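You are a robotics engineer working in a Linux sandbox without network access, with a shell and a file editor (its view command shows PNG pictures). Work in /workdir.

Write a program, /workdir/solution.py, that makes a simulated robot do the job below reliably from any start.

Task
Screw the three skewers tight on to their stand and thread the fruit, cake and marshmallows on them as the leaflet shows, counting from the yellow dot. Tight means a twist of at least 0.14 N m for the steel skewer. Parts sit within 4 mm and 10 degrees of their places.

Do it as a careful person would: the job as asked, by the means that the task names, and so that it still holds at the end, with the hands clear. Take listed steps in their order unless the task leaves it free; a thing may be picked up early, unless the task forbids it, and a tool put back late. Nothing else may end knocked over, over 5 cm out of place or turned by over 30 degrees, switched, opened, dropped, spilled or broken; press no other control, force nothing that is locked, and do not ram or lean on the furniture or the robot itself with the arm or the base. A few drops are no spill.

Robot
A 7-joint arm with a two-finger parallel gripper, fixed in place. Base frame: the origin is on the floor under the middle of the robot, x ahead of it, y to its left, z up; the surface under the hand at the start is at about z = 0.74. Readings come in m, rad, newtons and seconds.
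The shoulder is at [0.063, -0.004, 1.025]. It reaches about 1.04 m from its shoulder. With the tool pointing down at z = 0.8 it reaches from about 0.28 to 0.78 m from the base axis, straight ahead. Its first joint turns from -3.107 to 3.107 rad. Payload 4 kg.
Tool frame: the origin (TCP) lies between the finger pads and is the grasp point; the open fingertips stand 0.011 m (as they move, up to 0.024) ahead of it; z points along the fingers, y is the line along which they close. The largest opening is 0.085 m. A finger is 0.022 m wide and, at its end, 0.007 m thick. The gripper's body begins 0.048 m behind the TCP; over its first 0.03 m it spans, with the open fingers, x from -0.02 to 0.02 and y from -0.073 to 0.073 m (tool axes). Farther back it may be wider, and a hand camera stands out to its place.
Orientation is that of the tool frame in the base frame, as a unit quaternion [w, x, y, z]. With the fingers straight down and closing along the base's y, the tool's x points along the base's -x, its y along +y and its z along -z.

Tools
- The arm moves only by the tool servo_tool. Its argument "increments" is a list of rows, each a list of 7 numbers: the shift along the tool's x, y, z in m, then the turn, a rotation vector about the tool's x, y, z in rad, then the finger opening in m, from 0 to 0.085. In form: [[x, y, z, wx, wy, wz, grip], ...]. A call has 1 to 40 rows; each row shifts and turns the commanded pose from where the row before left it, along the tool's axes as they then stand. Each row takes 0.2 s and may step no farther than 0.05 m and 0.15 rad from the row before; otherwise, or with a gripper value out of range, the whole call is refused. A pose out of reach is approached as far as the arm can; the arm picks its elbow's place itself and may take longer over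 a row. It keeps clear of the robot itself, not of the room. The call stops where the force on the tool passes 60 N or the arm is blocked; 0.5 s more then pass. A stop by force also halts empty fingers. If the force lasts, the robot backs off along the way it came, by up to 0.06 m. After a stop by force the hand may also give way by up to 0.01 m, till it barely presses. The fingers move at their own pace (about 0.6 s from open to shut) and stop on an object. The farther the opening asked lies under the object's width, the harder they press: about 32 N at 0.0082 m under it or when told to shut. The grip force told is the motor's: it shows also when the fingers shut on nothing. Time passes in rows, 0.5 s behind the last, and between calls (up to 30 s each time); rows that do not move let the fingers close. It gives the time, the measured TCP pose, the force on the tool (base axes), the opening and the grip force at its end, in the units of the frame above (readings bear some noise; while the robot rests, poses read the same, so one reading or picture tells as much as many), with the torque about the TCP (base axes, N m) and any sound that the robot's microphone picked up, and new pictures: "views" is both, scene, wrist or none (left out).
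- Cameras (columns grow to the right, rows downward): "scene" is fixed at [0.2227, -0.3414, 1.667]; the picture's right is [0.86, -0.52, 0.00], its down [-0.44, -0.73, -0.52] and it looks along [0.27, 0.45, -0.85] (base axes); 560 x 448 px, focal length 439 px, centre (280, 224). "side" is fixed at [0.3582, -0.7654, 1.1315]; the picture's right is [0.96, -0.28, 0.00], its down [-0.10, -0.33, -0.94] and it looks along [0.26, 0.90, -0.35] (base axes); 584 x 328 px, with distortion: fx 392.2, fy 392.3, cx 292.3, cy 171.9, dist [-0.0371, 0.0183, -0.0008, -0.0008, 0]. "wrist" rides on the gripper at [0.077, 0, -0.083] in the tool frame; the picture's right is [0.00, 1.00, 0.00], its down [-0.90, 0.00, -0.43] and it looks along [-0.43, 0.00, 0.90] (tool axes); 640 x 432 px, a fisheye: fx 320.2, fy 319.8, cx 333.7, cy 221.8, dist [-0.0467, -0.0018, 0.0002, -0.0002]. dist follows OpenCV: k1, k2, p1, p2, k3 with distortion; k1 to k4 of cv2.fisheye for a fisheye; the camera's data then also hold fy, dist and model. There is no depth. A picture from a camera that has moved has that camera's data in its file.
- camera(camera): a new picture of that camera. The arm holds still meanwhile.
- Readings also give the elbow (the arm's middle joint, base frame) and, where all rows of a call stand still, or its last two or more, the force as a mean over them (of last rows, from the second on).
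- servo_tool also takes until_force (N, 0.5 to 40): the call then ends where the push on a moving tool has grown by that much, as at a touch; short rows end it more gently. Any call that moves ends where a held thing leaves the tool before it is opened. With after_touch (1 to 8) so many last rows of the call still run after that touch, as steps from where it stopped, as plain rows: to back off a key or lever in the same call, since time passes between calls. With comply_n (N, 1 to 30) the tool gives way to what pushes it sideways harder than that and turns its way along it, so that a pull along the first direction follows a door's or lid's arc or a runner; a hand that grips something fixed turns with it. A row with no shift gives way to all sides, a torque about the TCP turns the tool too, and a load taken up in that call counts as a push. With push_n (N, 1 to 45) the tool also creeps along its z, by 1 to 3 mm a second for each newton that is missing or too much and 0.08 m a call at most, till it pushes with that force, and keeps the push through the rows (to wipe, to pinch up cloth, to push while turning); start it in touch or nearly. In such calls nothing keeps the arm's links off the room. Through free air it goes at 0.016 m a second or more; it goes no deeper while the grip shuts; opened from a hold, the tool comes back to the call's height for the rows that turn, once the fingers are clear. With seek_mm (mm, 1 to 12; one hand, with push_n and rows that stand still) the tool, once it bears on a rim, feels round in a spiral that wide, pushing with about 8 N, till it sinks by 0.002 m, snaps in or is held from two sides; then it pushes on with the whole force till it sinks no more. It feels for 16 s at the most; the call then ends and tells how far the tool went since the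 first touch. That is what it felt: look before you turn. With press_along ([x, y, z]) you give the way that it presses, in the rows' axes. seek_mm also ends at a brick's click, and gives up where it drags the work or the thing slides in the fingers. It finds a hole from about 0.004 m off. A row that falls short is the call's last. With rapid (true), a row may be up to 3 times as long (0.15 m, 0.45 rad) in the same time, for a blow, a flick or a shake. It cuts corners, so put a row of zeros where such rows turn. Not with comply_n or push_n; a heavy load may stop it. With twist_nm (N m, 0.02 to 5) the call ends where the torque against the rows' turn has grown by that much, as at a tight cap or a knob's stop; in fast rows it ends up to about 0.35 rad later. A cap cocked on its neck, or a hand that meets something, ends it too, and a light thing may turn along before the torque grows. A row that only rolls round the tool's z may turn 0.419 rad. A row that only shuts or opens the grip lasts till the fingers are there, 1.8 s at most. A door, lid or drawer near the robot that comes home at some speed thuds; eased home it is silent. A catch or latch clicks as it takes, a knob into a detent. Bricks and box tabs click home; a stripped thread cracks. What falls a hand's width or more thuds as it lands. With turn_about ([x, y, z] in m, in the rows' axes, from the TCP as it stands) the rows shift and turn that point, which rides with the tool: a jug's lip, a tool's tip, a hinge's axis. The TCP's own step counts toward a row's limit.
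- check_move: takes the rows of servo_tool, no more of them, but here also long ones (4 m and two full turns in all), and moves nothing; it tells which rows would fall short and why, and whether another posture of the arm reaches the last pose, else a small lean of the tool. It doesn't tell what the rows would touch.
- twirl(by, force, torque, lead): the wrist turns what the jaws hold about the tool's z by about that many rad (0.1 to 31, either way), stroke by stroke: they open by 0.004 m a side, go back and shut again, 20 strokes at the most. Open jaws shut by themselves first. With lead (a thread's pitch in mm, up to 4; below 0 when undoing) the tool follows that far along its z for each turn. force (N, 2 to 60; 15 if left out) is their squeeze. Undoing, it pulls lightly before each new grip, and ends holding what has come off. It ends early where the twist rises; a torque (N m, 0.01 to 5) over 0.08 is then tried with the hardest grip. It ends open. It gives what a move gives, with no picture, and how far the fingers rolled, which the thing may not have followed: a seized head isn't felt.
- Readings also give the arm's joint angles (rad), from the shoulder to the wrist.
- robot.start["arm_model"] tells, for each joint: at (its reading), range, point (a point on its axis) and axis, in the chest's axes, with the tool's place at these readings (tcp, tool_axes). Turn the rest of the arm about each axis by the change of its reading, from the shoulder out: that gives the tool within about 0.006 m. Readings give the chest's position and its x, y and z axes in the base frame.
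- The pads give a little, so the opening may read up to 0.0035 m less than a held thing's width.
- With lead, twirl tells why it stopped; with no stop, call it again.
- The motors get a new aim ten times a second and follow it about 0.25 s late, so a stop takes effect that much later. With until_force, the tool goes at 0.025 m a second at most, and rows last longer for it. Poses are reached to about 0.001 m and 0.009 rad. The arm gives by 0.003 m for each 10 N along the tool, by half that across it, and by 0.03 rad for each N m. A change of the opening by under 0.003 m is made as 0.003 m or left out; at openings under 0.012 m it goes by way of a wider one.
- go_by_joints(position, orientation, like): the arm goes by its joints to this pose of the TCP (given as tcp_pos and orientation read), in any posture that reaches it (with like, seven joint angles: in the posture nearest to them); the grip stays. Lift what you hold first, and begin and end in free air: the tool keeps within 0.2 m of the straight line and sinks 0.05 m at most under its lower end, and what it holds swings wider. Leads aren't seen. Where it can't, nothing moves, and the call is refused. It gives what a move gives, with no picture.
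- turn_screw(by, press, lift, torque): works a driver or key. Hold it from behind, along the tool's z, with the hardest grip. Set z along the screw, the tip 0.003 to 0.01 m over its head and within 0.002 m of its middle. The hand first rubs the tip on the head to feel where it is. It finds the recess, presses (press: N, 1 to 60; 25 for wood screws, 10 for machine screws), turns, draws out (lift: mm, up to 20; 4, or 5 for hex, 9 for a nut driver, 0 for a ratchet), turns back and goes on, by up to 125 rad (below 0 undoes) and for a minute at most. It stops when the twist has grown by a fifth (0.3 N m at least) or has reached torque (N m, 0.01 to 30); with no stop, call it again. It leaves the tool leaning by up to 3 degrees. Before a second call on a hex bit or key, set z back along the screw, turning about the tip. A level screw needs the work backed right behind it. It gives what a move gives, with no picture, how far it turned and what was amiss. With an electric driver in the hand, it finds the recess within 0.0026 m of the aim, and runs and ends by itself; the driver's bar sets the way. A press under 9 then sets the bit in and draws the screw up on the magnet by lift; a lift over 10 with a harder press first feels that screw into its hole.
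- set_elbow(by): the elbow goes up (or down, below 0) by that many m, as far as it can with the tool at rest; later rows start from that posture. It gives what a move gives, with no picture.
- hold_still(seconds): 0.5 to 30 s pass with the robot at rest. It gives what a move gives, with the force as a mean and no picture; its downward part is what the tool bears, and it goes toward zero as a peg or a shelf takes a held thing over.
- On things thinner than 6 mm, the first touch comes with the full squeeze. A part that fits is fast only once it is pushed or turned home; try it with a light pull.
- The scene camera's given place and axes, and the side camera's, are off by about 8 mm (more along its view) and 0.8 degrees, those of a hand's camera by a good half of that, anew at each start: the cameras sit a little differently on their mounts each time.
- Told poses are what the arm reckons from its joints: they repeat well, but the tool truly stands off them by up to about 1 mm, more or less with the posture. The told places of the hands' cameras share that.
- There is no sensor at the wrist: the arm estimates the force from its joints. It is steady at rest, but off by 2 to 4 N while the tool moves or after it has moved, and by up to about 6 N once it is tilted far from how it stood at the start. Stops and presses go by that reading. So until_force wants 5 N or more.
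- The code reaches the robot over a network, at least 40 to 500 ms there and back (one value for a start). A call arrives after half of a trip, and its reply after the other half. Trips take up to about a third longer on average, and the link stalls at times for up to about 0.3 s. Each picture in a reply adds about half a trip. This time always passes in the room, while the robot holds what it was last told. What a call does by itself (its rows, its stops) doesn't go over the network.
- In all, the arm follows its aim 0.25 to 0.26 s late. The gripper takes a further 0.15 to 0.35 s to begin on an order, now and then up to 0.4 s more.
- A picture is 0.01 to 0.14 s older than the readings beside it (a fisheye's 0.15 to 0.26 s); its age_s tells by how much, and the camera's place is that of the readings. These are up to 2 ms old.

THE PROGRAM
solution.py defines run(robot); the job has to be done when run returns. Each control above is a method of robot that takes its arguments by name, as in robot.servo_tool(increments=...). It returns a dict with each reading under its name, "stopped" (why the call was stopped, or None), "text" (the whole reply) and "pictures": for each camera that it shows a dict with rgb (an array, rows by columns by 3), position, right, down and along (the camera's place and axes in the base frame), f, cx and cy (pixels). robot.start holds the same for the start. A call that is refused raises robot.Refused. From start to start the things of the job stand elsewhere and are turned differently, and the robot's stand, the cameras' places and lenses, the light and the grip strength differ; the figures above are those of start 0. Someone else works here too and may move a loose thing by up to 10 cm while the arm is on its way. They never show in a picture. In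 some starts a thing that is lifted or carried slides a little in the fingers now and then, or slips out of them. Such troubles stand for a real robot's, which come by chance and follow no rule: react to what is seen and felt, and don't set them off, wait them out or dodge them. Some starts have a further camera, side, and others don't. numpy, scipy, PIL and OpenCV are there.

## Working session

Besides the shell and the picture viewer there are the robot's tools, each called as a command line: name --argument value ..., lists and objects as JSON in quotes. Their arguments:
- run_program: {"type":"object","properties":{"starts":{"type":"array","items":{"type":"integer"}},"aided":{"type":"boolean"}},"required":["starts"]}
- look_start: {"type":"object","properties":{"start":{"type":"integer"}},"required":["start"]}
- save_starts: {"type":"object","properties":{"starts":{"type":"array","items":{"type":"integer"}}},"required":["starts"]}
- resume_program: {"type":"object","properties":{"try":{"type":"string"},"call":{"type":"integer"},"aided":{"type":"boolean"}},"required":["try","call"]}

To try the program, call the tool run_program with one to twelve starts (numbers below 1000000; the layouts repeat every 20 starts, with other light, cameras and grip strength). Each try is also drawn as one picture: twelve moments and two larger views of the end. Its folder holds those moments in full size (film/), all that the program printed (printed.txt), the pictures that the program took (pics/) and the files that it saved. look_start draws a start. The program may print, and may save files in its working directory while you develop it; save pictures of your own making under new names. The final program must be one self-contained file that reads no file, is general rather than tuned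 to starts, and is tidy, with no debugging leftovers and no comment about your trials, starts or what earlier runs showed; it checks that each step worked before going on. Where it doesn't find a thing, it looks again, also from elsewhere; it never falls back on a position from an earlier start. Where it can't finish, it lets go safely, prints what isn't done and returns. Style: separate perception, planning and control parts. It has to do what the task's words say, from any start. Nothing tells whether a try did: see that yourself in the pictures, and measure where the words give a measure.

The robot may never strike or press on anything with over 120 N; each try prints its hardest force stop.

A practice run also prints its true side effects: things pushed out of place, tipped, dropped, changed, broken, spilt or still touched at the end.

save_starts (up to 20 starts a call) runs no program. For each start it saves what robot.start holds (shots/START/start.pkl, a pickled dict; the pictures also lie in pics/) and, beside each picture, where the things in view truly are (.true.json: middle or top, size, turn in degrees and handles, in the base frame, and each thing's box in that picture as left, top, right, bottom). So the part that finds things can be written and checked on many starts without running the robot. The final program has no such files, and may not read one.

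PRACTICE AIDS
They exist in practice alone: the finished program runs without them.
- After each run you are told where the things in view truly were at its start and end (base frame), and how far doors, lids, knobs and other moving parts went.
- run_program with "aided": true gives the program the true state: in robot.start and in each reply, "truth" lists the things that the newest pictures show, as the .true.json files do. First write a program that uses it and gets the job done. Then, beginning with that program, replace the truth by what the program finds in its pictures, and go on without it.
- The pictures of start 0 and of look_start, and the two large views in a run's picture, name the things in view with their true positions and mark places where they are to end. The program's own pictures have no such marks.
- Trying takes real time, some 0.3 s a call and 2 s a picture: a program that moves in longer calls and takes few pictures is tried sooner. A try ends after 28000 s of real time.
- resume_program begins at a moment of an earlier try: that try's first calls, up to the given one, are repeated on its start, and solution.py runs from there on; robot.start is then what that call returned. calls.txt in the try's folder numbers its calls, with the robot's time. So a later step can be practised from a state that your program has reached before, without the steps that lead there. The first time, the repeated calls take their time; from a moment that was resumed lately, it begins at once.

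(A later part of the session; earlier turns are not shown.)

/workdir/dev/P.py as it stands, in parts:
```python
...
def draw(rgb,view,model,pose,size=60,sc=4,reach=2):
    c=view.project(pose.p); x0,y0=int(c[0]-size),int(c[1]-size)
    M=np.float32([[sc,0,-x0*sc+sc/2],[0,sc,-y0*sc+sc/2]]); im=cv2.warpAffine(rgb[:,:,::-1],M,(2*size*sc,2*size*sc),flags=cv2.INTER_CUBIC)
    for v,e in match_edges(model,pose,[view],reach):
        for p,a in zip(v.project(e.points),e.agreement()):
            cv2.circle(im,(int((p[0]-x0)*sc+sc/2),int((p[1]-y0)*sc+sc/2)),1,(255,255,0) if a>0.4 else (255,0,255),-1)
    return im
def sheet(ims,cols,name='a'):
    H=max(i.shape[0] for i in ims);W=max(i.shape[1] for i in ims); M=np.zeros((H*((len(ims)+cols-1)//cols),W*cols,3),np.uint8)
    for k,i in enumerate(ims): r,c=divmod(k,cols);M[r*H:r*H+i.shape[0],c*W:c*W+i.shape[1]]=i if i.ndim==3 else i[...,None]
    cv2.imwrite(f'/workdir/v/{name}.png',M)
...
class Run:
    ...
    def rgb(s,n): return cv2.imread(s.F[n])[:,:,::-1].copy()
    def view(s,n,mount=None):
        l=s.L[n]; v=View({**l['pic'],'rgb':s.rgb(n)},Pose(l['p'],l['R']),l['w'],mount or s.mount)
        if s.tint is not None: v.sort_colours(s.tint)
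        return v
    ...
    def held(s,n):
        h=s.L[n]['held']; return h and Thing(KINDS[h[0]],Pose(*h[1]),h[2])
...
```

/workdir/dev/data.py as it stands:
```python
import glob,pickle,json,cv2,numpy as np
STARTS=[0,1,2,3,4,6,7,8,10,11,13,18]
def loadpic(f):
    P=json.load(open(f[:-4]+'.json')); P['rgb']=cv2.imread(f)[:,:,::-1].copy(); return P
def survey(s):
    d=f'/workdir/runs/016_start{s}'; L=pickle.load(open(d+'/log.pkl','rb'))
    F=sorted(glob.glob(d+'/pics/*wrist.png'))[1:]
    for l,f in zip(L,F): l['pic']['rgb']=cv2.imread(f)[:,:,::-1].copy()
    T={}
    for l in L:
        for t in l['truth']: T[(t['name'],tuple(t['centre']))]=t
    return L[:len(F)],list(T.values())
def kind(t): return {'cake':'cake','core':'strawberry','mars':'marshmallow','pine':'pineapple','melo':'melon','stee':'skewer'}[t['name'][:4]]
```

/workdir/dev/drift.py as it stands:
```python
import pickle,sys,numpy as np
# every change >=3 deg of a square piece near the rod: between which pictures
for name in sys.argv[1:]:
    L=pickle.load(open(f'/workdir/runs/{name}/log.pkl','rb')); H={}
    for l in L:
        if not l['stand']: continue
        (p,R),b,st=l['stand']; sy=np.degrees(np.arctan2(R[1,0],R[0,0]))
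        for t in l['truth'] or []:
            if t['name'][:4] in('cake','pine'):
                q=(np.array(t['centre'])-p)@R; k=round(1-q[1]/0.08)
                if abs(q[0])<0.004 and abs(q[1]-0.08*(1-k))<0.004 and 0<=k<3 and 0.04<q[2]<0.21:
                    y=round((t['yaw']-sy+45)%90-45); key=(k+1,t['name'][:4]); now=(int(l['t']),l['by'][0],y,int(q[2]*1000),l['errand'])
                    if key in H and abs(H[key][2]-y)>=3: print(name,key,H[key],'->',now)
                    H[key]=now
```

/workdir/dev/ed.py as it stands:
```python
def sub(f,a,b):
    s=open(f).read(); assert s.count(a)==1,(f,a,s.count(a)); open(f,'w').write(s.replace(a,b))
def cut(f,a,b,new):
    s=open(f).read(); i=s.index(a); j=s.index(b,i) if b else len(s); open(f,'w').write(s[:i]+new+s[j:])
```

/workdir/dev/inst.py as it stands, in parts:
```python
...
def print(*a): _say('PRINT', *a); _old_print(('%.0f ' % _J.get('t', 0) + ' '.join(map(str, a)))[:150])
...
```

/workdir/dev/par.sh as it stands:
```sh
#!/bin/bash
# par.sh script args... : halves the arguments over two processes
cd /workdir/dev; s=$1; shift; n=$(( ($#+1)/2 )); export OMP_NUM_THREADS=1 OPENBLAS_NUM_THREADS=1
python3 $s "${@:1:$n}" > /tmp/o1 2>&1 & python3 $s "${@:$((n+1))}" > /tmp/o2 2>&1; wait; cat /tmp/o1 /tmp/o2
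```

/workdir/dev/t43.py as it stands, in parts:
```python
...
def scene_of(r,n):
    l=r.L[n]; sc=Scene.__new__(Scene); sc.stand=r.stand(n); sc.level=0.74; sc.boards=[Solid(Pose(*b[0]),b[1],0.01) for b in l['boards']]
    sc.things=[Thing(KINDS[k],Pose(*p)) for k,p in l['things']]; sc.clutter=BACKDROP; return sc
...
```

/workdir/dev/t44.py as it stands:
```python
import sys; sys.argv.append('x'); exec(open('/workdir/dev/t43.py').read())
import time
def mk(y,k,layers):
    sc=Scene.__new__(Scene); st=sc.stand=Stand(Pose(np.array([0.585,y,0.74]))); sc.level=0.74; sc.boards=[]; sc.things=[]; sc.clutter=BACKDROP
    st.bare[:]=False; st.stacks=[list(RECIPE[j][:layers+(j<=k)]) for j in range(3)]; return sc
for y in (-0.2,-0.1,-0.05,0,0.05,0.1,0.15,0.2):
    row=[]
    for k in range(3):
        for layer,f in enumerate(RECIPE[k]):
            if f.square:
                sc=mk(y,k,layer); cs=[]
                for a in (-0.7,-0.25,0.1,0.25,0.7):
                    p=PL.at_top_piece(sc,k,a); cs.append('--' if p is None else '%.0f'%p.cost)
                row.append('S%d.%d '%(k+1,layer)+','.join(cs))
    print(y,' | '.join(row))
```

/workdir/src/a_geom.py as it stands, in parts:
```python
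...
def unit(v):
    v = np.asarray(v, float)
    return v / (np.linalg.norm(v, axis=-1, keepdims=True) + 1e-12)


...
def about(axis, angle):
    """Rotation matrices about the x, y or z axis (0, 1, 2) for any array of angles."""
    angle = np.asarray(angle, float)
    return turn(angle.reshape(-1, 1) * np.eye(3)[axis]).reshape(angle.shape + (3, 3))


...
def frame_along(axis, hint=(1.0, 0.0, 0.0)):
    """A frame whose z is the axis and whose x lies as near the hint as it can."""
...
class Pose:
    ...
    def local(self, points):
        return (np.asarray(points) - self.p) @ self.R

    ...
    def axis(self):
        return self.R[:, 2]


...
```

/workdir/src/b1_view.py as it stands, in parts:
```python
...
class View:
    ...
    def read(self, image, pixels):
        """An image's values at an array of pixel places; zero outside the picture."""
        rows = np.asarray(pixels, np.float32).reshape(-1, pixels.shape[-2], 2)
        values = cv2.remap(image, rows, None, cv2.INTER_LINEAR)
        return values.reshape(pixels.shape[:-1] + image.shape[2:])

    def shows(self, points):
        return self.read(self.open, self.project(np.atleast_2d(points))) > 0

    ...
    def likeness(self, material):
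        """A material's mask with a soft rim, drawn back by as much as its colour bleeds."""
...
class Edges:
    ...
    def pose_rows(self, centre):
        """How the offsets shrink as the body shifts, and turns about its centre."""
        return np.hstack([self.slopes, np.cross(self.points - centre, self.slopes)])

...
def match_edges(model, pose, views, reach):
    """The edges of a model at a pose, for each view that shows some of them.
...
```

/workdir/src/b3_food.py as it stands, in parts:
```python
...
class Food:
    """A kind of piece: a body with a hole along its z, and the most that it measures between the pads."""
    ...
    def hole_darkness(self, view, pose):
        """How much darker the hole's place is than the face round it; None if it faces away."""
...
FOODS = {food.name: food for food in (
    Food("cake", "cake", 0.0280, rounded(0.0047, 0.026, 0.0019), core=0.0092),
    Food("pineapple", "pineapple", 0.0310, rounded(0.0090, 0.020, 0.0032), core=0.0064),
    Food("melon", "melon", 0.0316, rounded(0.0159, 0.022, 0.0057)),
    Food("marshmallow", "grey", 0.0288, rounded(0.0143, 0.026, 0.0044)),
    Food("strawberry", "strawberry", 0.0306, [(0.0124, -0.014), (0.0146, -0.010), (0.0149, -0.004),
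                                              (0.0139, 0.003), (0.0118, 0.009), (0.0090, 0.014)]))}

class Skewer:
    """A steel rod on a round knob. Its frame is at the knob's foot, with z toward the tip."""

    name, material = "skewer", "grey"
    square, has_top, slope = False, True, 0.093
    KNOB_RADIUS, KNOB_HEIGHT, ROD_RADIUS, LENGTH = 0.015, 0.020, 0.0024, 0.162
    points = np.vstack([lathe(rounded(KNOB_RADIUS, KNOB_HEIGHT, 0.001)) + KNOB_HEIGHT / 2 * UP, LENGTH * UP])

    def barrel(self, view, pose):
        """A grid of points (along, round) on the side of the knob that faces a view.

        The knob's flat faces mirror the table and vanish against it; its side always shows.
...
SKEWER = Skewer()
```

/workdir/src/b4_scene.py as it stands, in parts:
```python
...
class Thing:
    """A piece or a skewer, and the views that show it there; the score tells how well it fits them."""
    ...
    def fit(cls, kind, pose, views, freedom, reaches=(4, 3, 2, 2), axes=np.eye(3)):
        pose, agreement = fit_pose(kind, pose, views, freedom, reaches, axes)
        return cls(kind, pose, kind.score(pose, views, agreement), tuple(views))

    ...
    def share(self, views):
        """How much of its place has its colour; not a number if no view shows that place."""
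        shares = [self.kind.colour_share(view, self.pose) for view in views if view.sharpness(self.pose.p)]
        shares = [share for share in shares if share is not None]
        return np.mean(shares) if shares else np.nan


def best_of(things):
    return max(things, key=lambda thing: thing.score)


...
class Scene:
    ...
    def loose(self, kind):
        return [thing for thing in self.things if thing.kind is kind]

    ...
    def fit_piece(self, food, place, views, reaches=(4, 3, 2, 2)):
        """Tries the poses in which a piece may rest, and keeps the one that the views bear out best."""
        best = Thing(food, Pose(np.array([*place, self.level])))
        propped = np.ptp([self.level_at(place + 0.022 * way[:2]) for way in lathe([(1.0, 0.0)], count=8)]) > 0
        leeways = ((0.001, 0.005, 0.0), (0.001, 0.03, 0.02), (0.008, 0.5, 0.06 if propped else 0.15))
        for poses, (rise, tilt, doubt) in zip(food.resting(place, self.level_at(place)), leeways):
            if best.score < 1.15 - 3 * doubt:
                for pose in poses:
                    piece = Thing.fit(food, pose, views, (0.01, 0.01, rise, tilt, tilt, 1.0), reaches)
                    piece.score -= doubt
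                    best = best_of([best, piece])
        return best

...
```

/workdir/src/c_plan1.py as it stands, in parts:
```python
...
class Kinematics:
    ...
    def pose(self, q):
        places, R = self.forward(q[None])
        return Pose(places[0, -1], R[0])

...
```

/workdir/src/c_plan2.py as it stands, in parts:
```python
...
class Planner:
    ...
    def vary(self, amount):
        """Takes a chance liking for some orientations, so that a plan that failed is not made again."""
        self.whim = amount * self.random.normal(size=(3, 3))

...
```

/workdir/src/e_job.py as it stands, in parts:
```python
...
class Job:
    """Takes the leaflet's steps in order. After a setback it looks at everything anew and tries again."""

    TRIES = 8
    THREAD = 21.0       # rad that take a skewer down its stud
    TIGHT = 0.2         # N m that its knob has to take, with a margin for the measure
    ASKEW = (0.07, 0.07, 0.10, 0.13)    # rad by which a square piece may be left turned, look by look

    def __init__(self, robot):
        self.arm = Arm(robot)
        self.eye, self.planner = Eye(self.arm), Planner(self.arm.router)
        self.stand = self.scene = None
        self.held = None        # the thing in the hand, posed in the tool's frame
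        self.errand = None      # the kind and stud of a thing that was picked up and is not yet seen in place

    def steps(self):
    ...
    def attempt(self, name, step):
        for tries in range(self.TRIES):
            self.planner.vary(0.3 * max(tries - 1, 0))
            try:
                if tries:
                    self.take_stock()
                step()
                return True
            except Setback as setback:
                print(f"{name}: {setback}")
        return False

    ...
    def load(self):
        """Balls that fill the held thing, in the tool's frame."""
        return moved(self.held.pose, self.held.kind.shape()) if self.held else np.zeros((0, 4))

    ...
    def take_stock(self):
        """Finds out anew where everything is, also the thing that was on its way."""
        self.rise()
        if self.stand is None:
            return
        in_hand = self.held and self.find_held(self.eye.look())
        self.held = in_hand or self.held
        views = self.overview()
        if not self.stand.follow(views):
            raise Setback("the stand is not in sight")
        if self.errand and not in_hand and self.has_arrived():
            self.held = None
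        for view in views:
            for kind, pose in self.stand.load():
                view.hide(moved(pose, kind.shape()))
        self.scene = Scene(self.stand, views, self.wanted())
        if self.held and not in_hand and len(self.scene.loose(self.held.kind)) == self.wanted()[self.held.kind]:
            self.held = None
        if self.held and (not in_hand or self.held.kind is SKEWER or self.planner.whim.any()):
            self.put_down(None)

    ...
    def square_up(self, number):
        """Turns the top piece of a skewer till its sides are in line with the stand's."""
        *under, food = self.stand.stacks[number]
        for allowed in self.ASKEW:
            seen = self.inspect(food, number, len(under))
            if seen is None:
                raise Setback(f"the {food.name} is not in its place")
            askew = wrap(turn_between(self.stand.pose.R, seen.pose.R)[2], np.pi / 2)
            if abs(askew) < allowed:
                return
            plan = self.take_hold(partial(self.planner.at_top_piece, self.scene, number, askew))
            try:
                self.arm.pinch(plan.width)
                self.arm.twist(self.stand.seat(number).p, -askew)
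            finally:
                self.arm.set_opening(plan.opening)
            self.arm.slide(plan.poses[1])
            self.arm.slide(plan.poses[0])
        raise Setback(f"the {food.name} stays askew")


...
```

```bash
cd /workdir && cat > /tmp/e6.py <<'E'
exec(open('/workdir/dev/ed.py').read())
f='src/e_job.py'
sub(f,"    ASKEW = (0.07, 0.07, 0.10, 0.13)    # rad by which a square piece may be left turned, look by look\n","    ASKEW = 0.07        # rad by which a square piece may be left turned; up to twice that if it resists\n")
sub(f,"        self.held = None        # the thing","        self.setbacks = 0       # in the present step\n        self.held = None        # the thing")
sub(f,'''        for tries in range(self.TRIES):
            self.planner.vary(0.3 * max(tries - 1, 0))
            try:
                if tries:''','''        for self.setbacks in range(self.TRIES):
            self.planner.vary(0.3 * max(self.setbacks - 1, 0))
            try:
                if self.setbacks:''')
sub(f,"self.held.kind is SKEWER or self.planner.whim.any()):","self.held.kind is SKEWER or self.setbacks > 1):")
sub(f,"        for allowed in self.ASKEW:\n","        for turns in range(5):\n")
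sub(f,'''            if abs(askew) < allowed:
                return
''','''            if abs(askew) < self.ASKEW * min(1 + (turns + self.setbacks) / 4, 2):
                return
            askew = np.clip(askew, -0.25, 0.25)
''')
E
python3 /tmp/e6.py; S='s/[(\x27]//g; s/, /,/g; s/  */ /g'; awk '$1>=1640 && $1<=1850' runs/026_start21/dev.txt | grep -v "overview" | sed "$S" | cut -c1-170
```

```text
 1651.3 pic 981 inspect<has_arrived<release<thread
 1651.3 next melon 1.06,1.0,[0.0,0.1,131.0],[0.0,-0.0,-1.1],[err,[0.7,-1.1,0.0],yaw,-84.0,tilt,0)])
 1651.3 STEP thread the strawberry on skewer 2
 1651.3 plan grasp az59 lean11 roll-11 cost 7.0 op43 at [0.643,0.037,0.77] 1.8s
 1665.5 pic 988 hover<pick<fetch<thread
 1665.5 refine strawberry True [0.64,0.041,0.754] tilt 102 [err,[0.3,0.9,0.1],yaw,-142.0,tilt,91)] 0.1s
 1665.5 plan grasp az50 lean22 roll0 cost 3.7 op42 at [0.644,0.046,0.77] 0.6s
 1669.3 pic 991 hover<pick<fetch<thread
 1669.3 refine strawberry False [0.64,0.041,0.754] tilt 102 [err,[0.3,0.9,0.1],yaw,-142.0,tilt,91)] 0.2s
 1669.3 PRINT thread the strawberry on skewer 2: things are no longer where they were seen
 1704.9 stand d [-0.3,-0.2] 0.0 0.65
 1704.9 stand d [-0.0,-0.0] -0.0 0.65
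 1704.9 scene {} 2 boards 1.0s
 1704.9 plan grasp az59 lean19 roll-12 cost 6.9 op43 at [0.645,0.039,0.772] 1.6s
 1714.7 pic 1020 hover<pick<fetch<thread
 1714.7 refine strawberry True [0.64,0.039,0.754] tilt 101 [err,[0.3,-0.7,0.3],yaw,-142.0,tilt,91)] 0.2s
 1714.7 plan grasp az58 lean19 roll-11 cost 6.8 op43 at [0.645,0.039,0.772] 0.7s
 1722.7 pic 1025 pick<fetch<thread
 1722.7 hand strawberry d,[0.3,0.0,0.2],[-3.1,0.0,3.3],0.56,[err,[0.8,-0.7,0.5],yaw,-142.0,tilt,91)],tilt 97) f 0.1 0.2s
 1726.4 pinch 28.0 
 1729.7 pic 1031 see_held<pick<fetch<thread
 1729.7 hand strawberry d,[1.3,0.5,1.0],[-2.5,0.0,3.2],0.53,[err,[0.8,-0.8,-0.8],yaw,-136.0,tilt,101)],tilt 98) f 0.1 0.3s
 1729.7 plan delivery NONE 0.0s
 1729.7 plan put_down az-75 lean47 roll-11 cost 3.4 op40 at [0.382,-0.476,0.769] 9.5s
 1754.7 feel left 1.2 [0.3824,-0.4744,0.7695]
 1757.3 plan grasp az-169 lean31 roll0 cost 2.5 op46 at [0.379,-0.492,0.768] 1.0s
 1766.3 pic 1043 hover<pick<fetch<thread
 1766.3 refine strawberry False [0.388,-0.49,0.754] tilt 101 [err,[-1.0,1.0,0.1],yaw,94.0,tilt,103)] 0.1s
 1766.3 PRINT thread the strawberry on skewer 2: things are no longer where they were seen
 1803.0 stand d [0.1,0.0] -0.0 0.71
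 1803.0 stand d [-0.0,-0.0] -0.0 0.71
 1803.0 scene {} 2 boards 1.1s
 1803.0 plan grasp az-172 lean31 roll0 cost 3.0 op46 at [0.379,-0.493,0.768] 0.9s
 1811.7 pic 1072 hover<pick<fetch<thread
 1811.7 refine strawberry True [0.388,-0.492,0.754] tilt 101 [err,[-1.3,-0.9,-0.1],yaw,94.0,tilt,103)] 0.1s
 1811.7 plan grasp az-171 lean31 roll0 cost 2.9 op46 at [0.378,-0.493,0.768] 0.6s
 1819.4 feel left 1.4 [0.377,-0.4934,0.7679]
 1820.5 pic 1078 pick<fetch<thread
 1820.5 hand strawberry d,[0.4,0.8,0.4],[-0.3,-0.3,0.3],0.98,[err,[-1.7,-0.0,-0.7],yaw,94.0,tilt,103)],tilt 102) f 0.0 0.0s
 1844.6 pinch 30.6 
 1847.8 pic 1102 see_held<pick<fetch<thread
 1847.8 hand strawberry d,[0.3,0.5,0.2],[-0.2,-0.3,0.2],1.1,[err,[-1.9,-0.7,-0.8],yaw,94.0,tilt,102)],tilt 101) f 1.3 0.0s
 1847.8 plan delivery az30 lean70 roll0 cost 1.2 op42 at [0.57,-0.109,0.894] 0.0s
```

```bash
cd /workdir && cat > dev/t45.py <<'E'
import sys; sys.argv.append('x'); exec(open('/workdir/dev/t43.py').read())
r=Run('026_start21'); ims=[]
for n in (988,991,1020,1025,1031,1043,1072):
    l=r.L[n]; v=r.view(n); sc=scene_of(r,n); F=FOODS['strawberry']
    if l['held']: p=v.tool@r.held(n).pose; t=Thing.fit(F,p,[v],(0.002,)*3+(0.1,)*3)
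    else:
        th=min(sc.loose(F),key=lambda t:np.linalg.norm(t.pose.p-v.tool.p))
        near=Thing.fit(F,th.pose,[v],(0.02,0.02,0.001,0.01,0.01,0.3),(10,6,4,2)); t=sc.fit_piece(F,near.pose.p[:2],[v],(6,4,3,2,2))
        print(n,'near',round(near.score,2),((near.pose.p-th.pose.p)*1e3).round(1),end=' ')
    print(n,round(t.score,2),t.share([v]),np.degrees(np.arccos(t.pose.axis[2])).round())
    ims.append(draw(r.rgb(n),v,F,t.pose,size=60,sc=3))
sheet(ims,4)
E
python3 dev/t45.py
```

```text
988 near 0.55 [0.3 1.1 0. ] 988 0.63 1.0 102.0
991 near 0.41 [ 0.8 -0.3 -0. ] 991 0.55 1.0 43.0
1020 near 0.68 [0.8 0.9 0. ] 1020 0.61 0.95 45.0
1025 near 0.45 [0.9 0.7 0. ] 1025 0.49 1.0 29.0
1031 0.39 0.8947368421052632 101.0
1043 near 0.45 [-2.4 -1.7  0. ] 1043 0.51 1.0 0.0
1072 near 0.49 [-1.6  0.2  0. ] 1072 0.55 1.0 171.0
```

View /workdir/v/a.png

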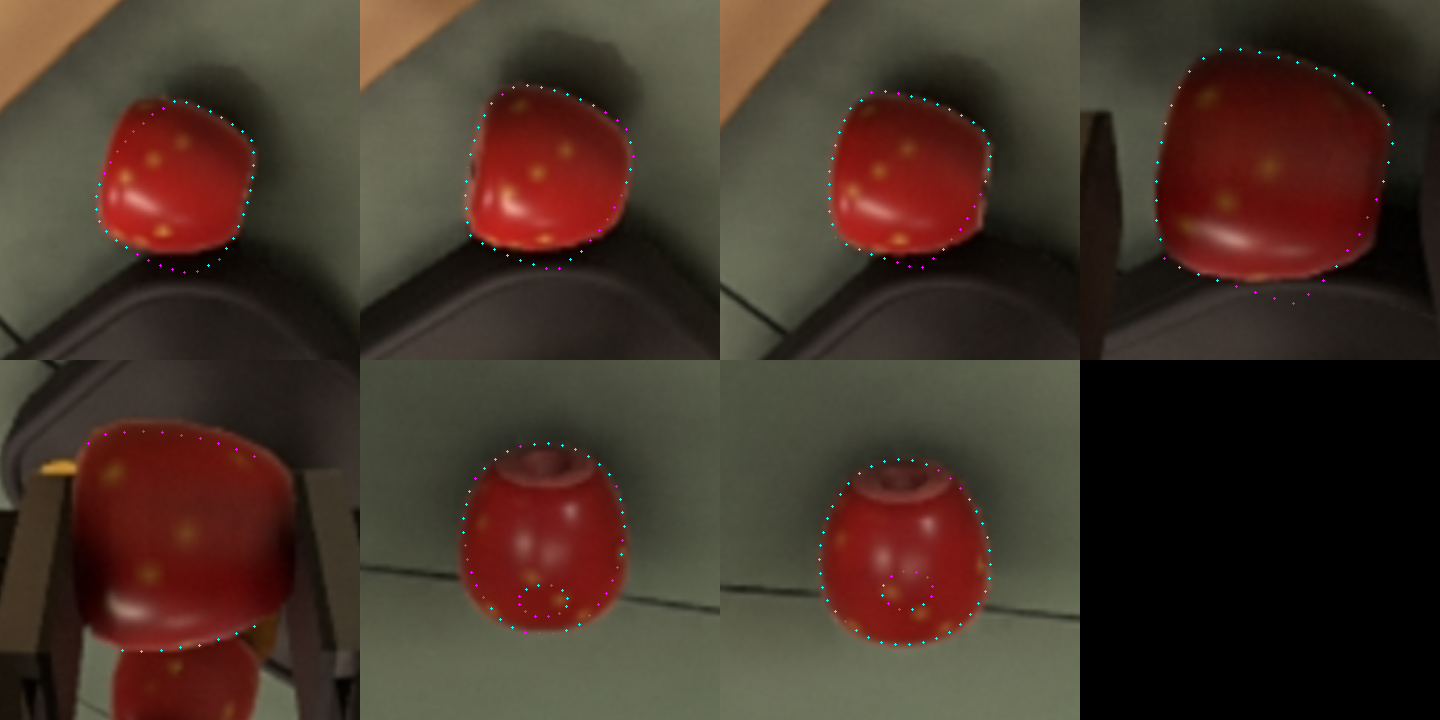

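```bash
cd /workdir && cat dev/t26.py | head -30; python3 - <<'E'
import pickle
L={l['n']:l for l in pickle.load(open('/workdir/runs/026_start21/log.pkl','rb'))}
for n in (988,1043): print([t for t in L[n]['truth'] if t['name'][:4]=='core' and t['centre'][2]<0.77])
E
```

```text
from P import *
def at(run,t): return min(run.L,key=lambda n:abs(run.L[n]['t']-t))
def truth_pose(l,kind,near):
    T=[t for t in l['truth'] if t['name'][:4]==dict(cake='cake',strawberry='core',marshmallow='mars',pineapple='pine',melon='melo')[kind.name]]
    t=min(T,key=lambda t:np.linalg.norm(t['centre']-near)); return t
if __name__=='__main__':
    ims=[]
    for name,t in (('019_start0',1210.9),('019_start0',2182.3),('019_start0',2390.9),('019_start9',962.9),('019_start9',1617.3),('019_start0',3052)):
        r=Run(name); n=at(r,t); v=r.view(n); h=r.held(n); rgb=r.rgb(n)
        im=cv2.resize(rgb[140:400,200:470,::-1],None,fx=1.6,fy=1.6,interpolation=cv2.INTER_CUBIC)
        if h:
            pose=v.tool@h.pose; s=Thing.fit(h.kind,pose,[v],(0.001, 0.002, 0.001, 0.03, 0.02, 0.03), (4, 3, 2, 2), v.tool.R)
            print(name,t,round(s.score,2),s.share([v]),v.sharpness(pose.p),h.kind.colour_share(v,s.pose))
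            for vv,e in match_edges(h.kind,pose,[v],2):
                for p in v.project(e.points): cv2.circle(im,(int((p[0]-200)*1.6),int((p[1]-140)*1.6)),1,(255,255,0),-1)
        ims.append(im)
    sheet(ims,3)
[{'name': 'cored strawberry', 'centre': [0.64, 0.04, 0.754], 'size': [0.031, 0.031, 0.028], 'yaw': -142.0, 'tilt': 91, 'foot_top_z': [0.734, 0.775]}]
[{'name': 'cored strawberry', 'centre': [0.389, -0.491, 0.754], 'size': [0.031, 0.031, 0.028], 'yaw': 94.0, 'tilt': 103, 'foot_top_z': [0.731, 0.777]}]
```

```bash
cd /workdir && cat > dev/t45.py <<'E'
import sys; sys.argv.append('x'); exec(open('/workdir/dev/t43.py').read())
r=Run('026_start21'); ims=[]; F=FOODS['strawberry']
for n in (988,991,1020,1025,1043,1072):
    l=r.L[n]; v=r.view(n); c=np.array([0.64,0.04,0.754] if n<1030 else [0.389,-0.491,0.754]); tilt=91 if n<1030 else 103
    out=[Thing.fit(F,Pose(c,about(2,a)@about(1,np.radians(tilt))),[v],(0.003,0.003,0.001,0.03,0.03,0.3),(6,4,3,2,2)) for a in np.radians(np.arange(0,360,15))]
    t=best_of(out); print(n,round(t.score,2),np.degrees(np.arctan2(*t.pose.axis[1::-1])).round(),((t.pose.p-c)*1e3).round(1),[(round(np.degrees(np.arctan2(*o.pose.axis[1::-1]))),round(o.score,2)) for o in sorted(out,key=lambda o:-o.score)[:6]], [F.hole_darkness(v,t.pose)])
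    ims.append(draw(r.rgb(n),v,F,t.pose,size=60,sc=4))
sheet(ims,3)
E
python3 dev/t45.py | sed 's/np.float64//g'
```

```text
988 0.71 -55.0 [ 0.5 -1.2  0. ] [(-55, (0.71)), (-51, (0.69)), (-59, (0.67)), (131, (0.58)), (127, (0.58)), (48, (0.57))] [None]
991 0.65 -51.0 [-0.  -1.6  0.1] [(-51, (0.65)), (-47, (0.62)), (133, (0.57)), (-39, (0.53)), (-68, (0.53)), (76, (0.49))] [None]
1020 0.72 -56.0 [ 0.7 -1.   0. ] [(-56, (0.72)), (-53, (0.67)), (-59, (0.65)), (133, (0.6)), (127, (0.56)), (-38, (0.51))] [None]
1025 0.65 -49.0 [ 0.2 -2.   0.1] [(-49, (0.65)), (-56, (0.52)), (94, (0.45)), (-70, (0.45)), (134, (0.44)), (151, (0.42))] [None]
1043 0.52 177.0 [-1.2  0.4 -0.2] [(177, (0.52)), (-78, (0.45)), (-1, (0.44)), (79, (0.43)), (-173, (0.43)), (-63, (0.41))] [np.float32(0.13705763)]
1072 0.56 -170.0 [-1.  -0.3 -0.1] [(-170, (0.56)), (-172, (0.52)), (30, (0.46)), (-2, (0.45)), (78, (0.44)), (18, (0.44))] [np.float32(0.16640106)]
```

View /workdir/v/a.png

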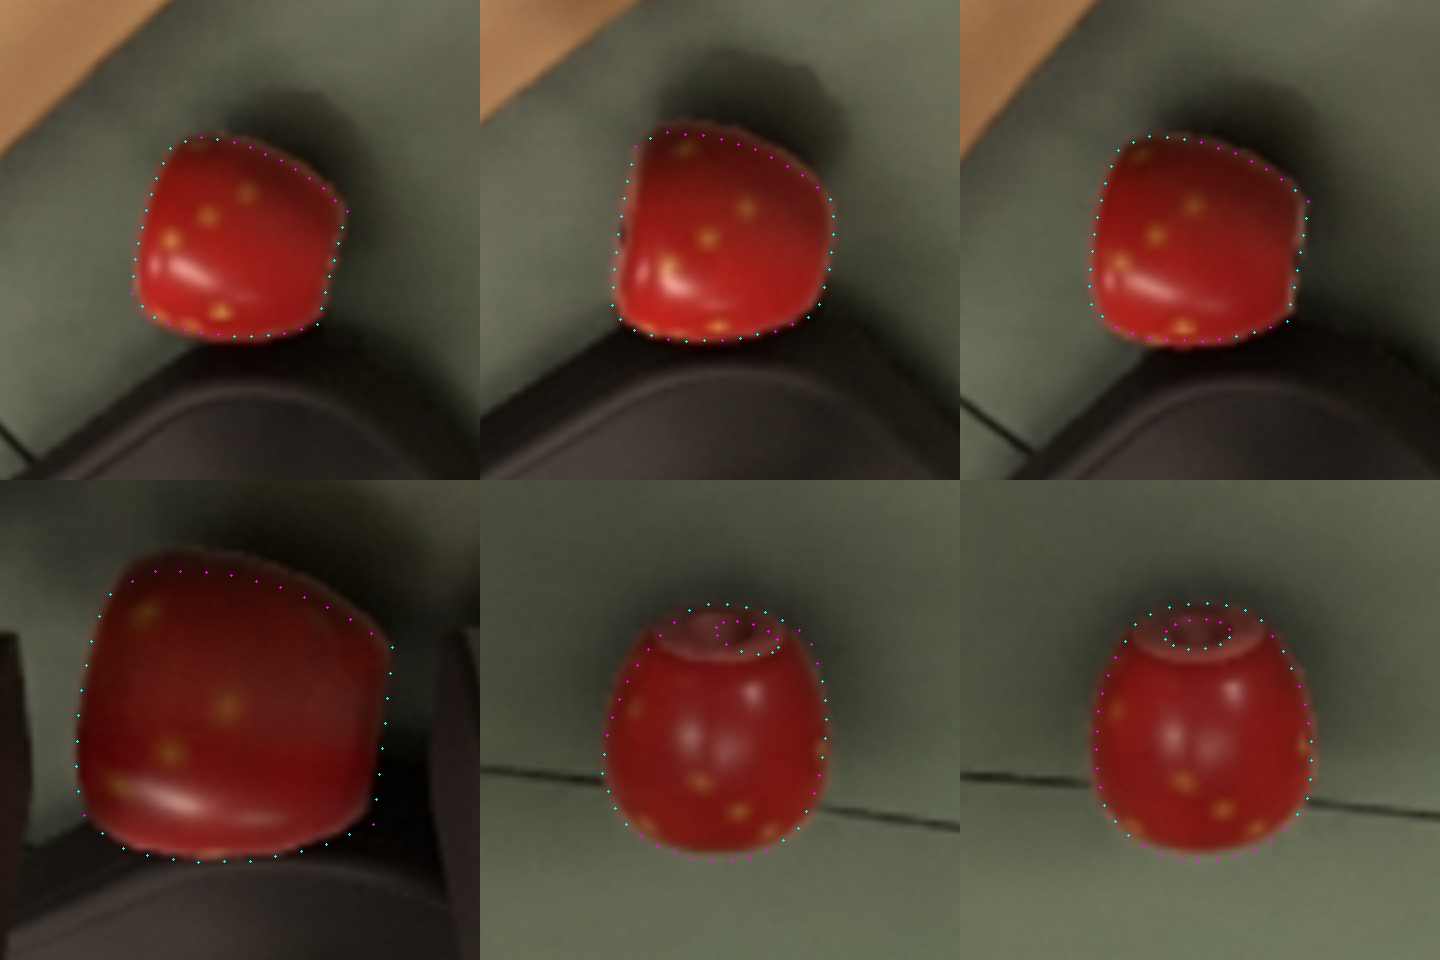

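```bash
cd /workdir && cat > dev/t46.py <<'E'
exec(open('/workdir/dev/P.py').read())
S=[]
for name in ('026_start21','026_start22','026_start27','026_start28','026_start31','025_start4','025_start6','025_start20','025_start10'):
    r=Run(name); cnt=0
    for n,l in r.L.items():
        if l['by'][0] in('hover','pick','see_held','inspect') and l['truth']:
            for t in l['truth']:
                if t['name'][:4]=='core' and (t['tilt']<3 or t['tilt']>88):
                    c=np.array(t['centre']); d=np.linalg.norm(c-np.array(l['pic']['position']))
                    if d<(0.24 if t['tilt']>88 else 0.2) and (c[2]<0.77 or c[2]>0.9) and (t['tilt']>88 or n%2): S.append((r,n,c,t['tilt']))
print(len(S),sum(s[3]>88 for s in S))
rings=np.array([(0.0124,-0.014),(0.0146,-0.010),(0.0149,-0.004),(0.0139,0.003),(0.0118,0.009),(0.0090,0.014)])
D=[]
for r,n,c,tilt in S:
    v=r.view(n)
    if not v.shows(c)[0]: continue
    v.likeness('strawberry'); F=FOODS['strawberry']; ax=frame_along(c-v.pose.p)
    out=[Thing.fit(F,Pose(c,about(2,a)@about(1,np.radians(tilt))),[v],(0.003,0.003,0.0005,0.03,0.03,0.1),(6,4,3,2,2),ax) for a in (np.radians(np.arange(0,360,20)) if tilt>80 else [0])]
    t=best_of(out)
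    if t.score>0.5: D.append([v,t.pose,ax,t.score,tilt])
print(len(D))
for it in range(4):
    F=Food('strawberry','strawberry',0.0306,[tuple(x) for x in rings]); H=np.zeros((7,7)); g=np.zeros(7); sc=[]; sw=[]
    for d in D:
        v,p,ax=d[:3]; t=Thing.fit(F,p,[v],(0.003,0.003,0.0001,0.05,0.05,0.1),(4,3,2),ax); d[1]=p=t.pose; sc.append(t.score)
        e=match_edges(F,p,[v],3)
        if not e: continue
        e=e[0][1]; q=p.local(e.points); rad=unit(q*(1,1,0))@p.R.T
        W=np.column_stack([np.interp(q[:,2],rings[:,1],np.eye(6)[k]) for k in range(6)])
        A=np.column_stack([W*((e.slopes*rad).sum(1)*e.outlining)[:,None],(e.slopes@p.axis)*q[:,2]/rings[-1,1]])
        B=np.column_stack([e.pose_rows(p.p)@np.kron(np.eye(2),ax),e.outlining]); w=e.weights/(1+(e.offsets/1.2)**2)
        M=np.linalg.inv(B.T@(B*w[:,None])+np.diag(1/np.square([.003,.003,.0003,.1,.1,.1,0.5])))
        P=np.diag(w)-(w[:,None]*B)@M@(B.T*w); H+=A.T@P@A; g+=A.T@P@e.offsets; sw.append((M@(B.T@(w*e.offsets)))[6])
    x=np.linalg.solve(H+np.eye(7)*1e6,g); ly=np.array([d[4]>80 for d in D]); sc=np.array(sc)
    print((rings*1000).round(2).tolist(),'up %.2f ly %.2f'%(sc[~ly].mean(),sc[ly].mean()),'swell %.2f'%np.mean(sw))
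    rings[:,0]+=x[:6]; rings[:,1]*=1+x[6]/rings[-1,1]
E
python3 dev/t46.py
```

```text
97 39
67
[[12.4, -14.0], [14.6, -10.0], [14.9, -4.0], [13.9, 3.0], [11.8, 9.0], [9.0, 14.0]] up 1.06 ly 0.79 swell 0.21
[[12.28, -13.81], [14.75, -9.86], [15.1, -3.94], [14.22, 2.96], [12.0, 8.88], [8.85, 13.81]] up 1.10 ly 0.85 swell 0.09
[[12.21, -13.71], [14.83, -9.79], [15.2, -3.92], [14.31, 2.94], [12.08, 8.81], [8.79, 13.71]] up 1.11 ly 0.88 swell 0.04
[[12.19, -13.69], [14.86, -9.78], [15.23, -3.91], [14.34, 2.93], [12.11, 8.8], [8.79, 13.69]] up 1.11 ly 0.89 swell 0.02
```

```bash
cd /workdir && cat > /tmp/e7.py <<'E'
exec(open('/workdir/dev/ed.py').read())
f='src/b3_food.py'
cut(f,'[(0.0124, -0.014)',')}\n\n\nclass Skewer','''[(0.0122, -0.0138), (0.0149, -0.0098), (0.0153, -0.004),
                                              (0.0143, 0.003), (0.0121, 0.0088), (0.0088, 0.0138)])''')
f='src/b4_scene.py'
sub(f,'''        leeways = ((0.001, 0.005, 0.0), (0.001, 0.03, 0.02), (0.008, 0.5, 0.06 if propped else 0.15))
''','''        leeways = ((0.001, 0.005, 0.0), (0.001, 0.03 + food.slope / 2, 0.02), (0.008, 0.5, 0.06 if propped else 0.15))
''')
E
python3 /tmp/e7.py; sed -n '/^FOODS/,/^class Skewer/p' src/b3_food.py; dev/mki.sh ""; (dev/par.sh t15.py 1 2 4 6 2>&1 | grep -E "straw|MISS|EXTRA|Error" | cut -c1-100)
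```

```text
FOODS = {food.name: food for food in (
    Food("cake", "cake", 0.0280, rounded(0.0047, 0.026, 0.0019), core=0.0092),
    Food("pineapple", "pineapple", 0.0310, rounded(0.0090, 0.020, 0.0032), core=0.0064),
    Food("melon", "melon", 0.0316, rounded(0.0159, 0.022, 0.0057)),
    Food("marshmallow", "grey", 0.0288, rounded(0.0143, 0.026, 0.0044)),
    Food("strawberry", "strawberry", 0.0306, [(0.0122, -0.0138), (0.0149, -0.0098), (0.0153, -0.004),
                                              (0.0143, 0.003), (0.0121, 0.0088), (0.0088, 0.0138)]))}


class Skewer:
   strawberry [0.64  0.04  0.754] [-0.7 -2.8  0.7] tilt 99 91 dyaw 0 score 0.68
   strawberry [0.64  0.66  0.754] [-1.3  0.9  0.1] tilt 100 103 dyaw 0 score 0.99
   strawberry [0.58  0.371 0.754] [-0.2  1.2  0.4] tilt 101 103 dyaw 0 score 0.98
   strawberry [0.506 0.439 0.757] [ 0.1 -1.   1.2] tilt 24 26 dyaw 0 score 0.75
```

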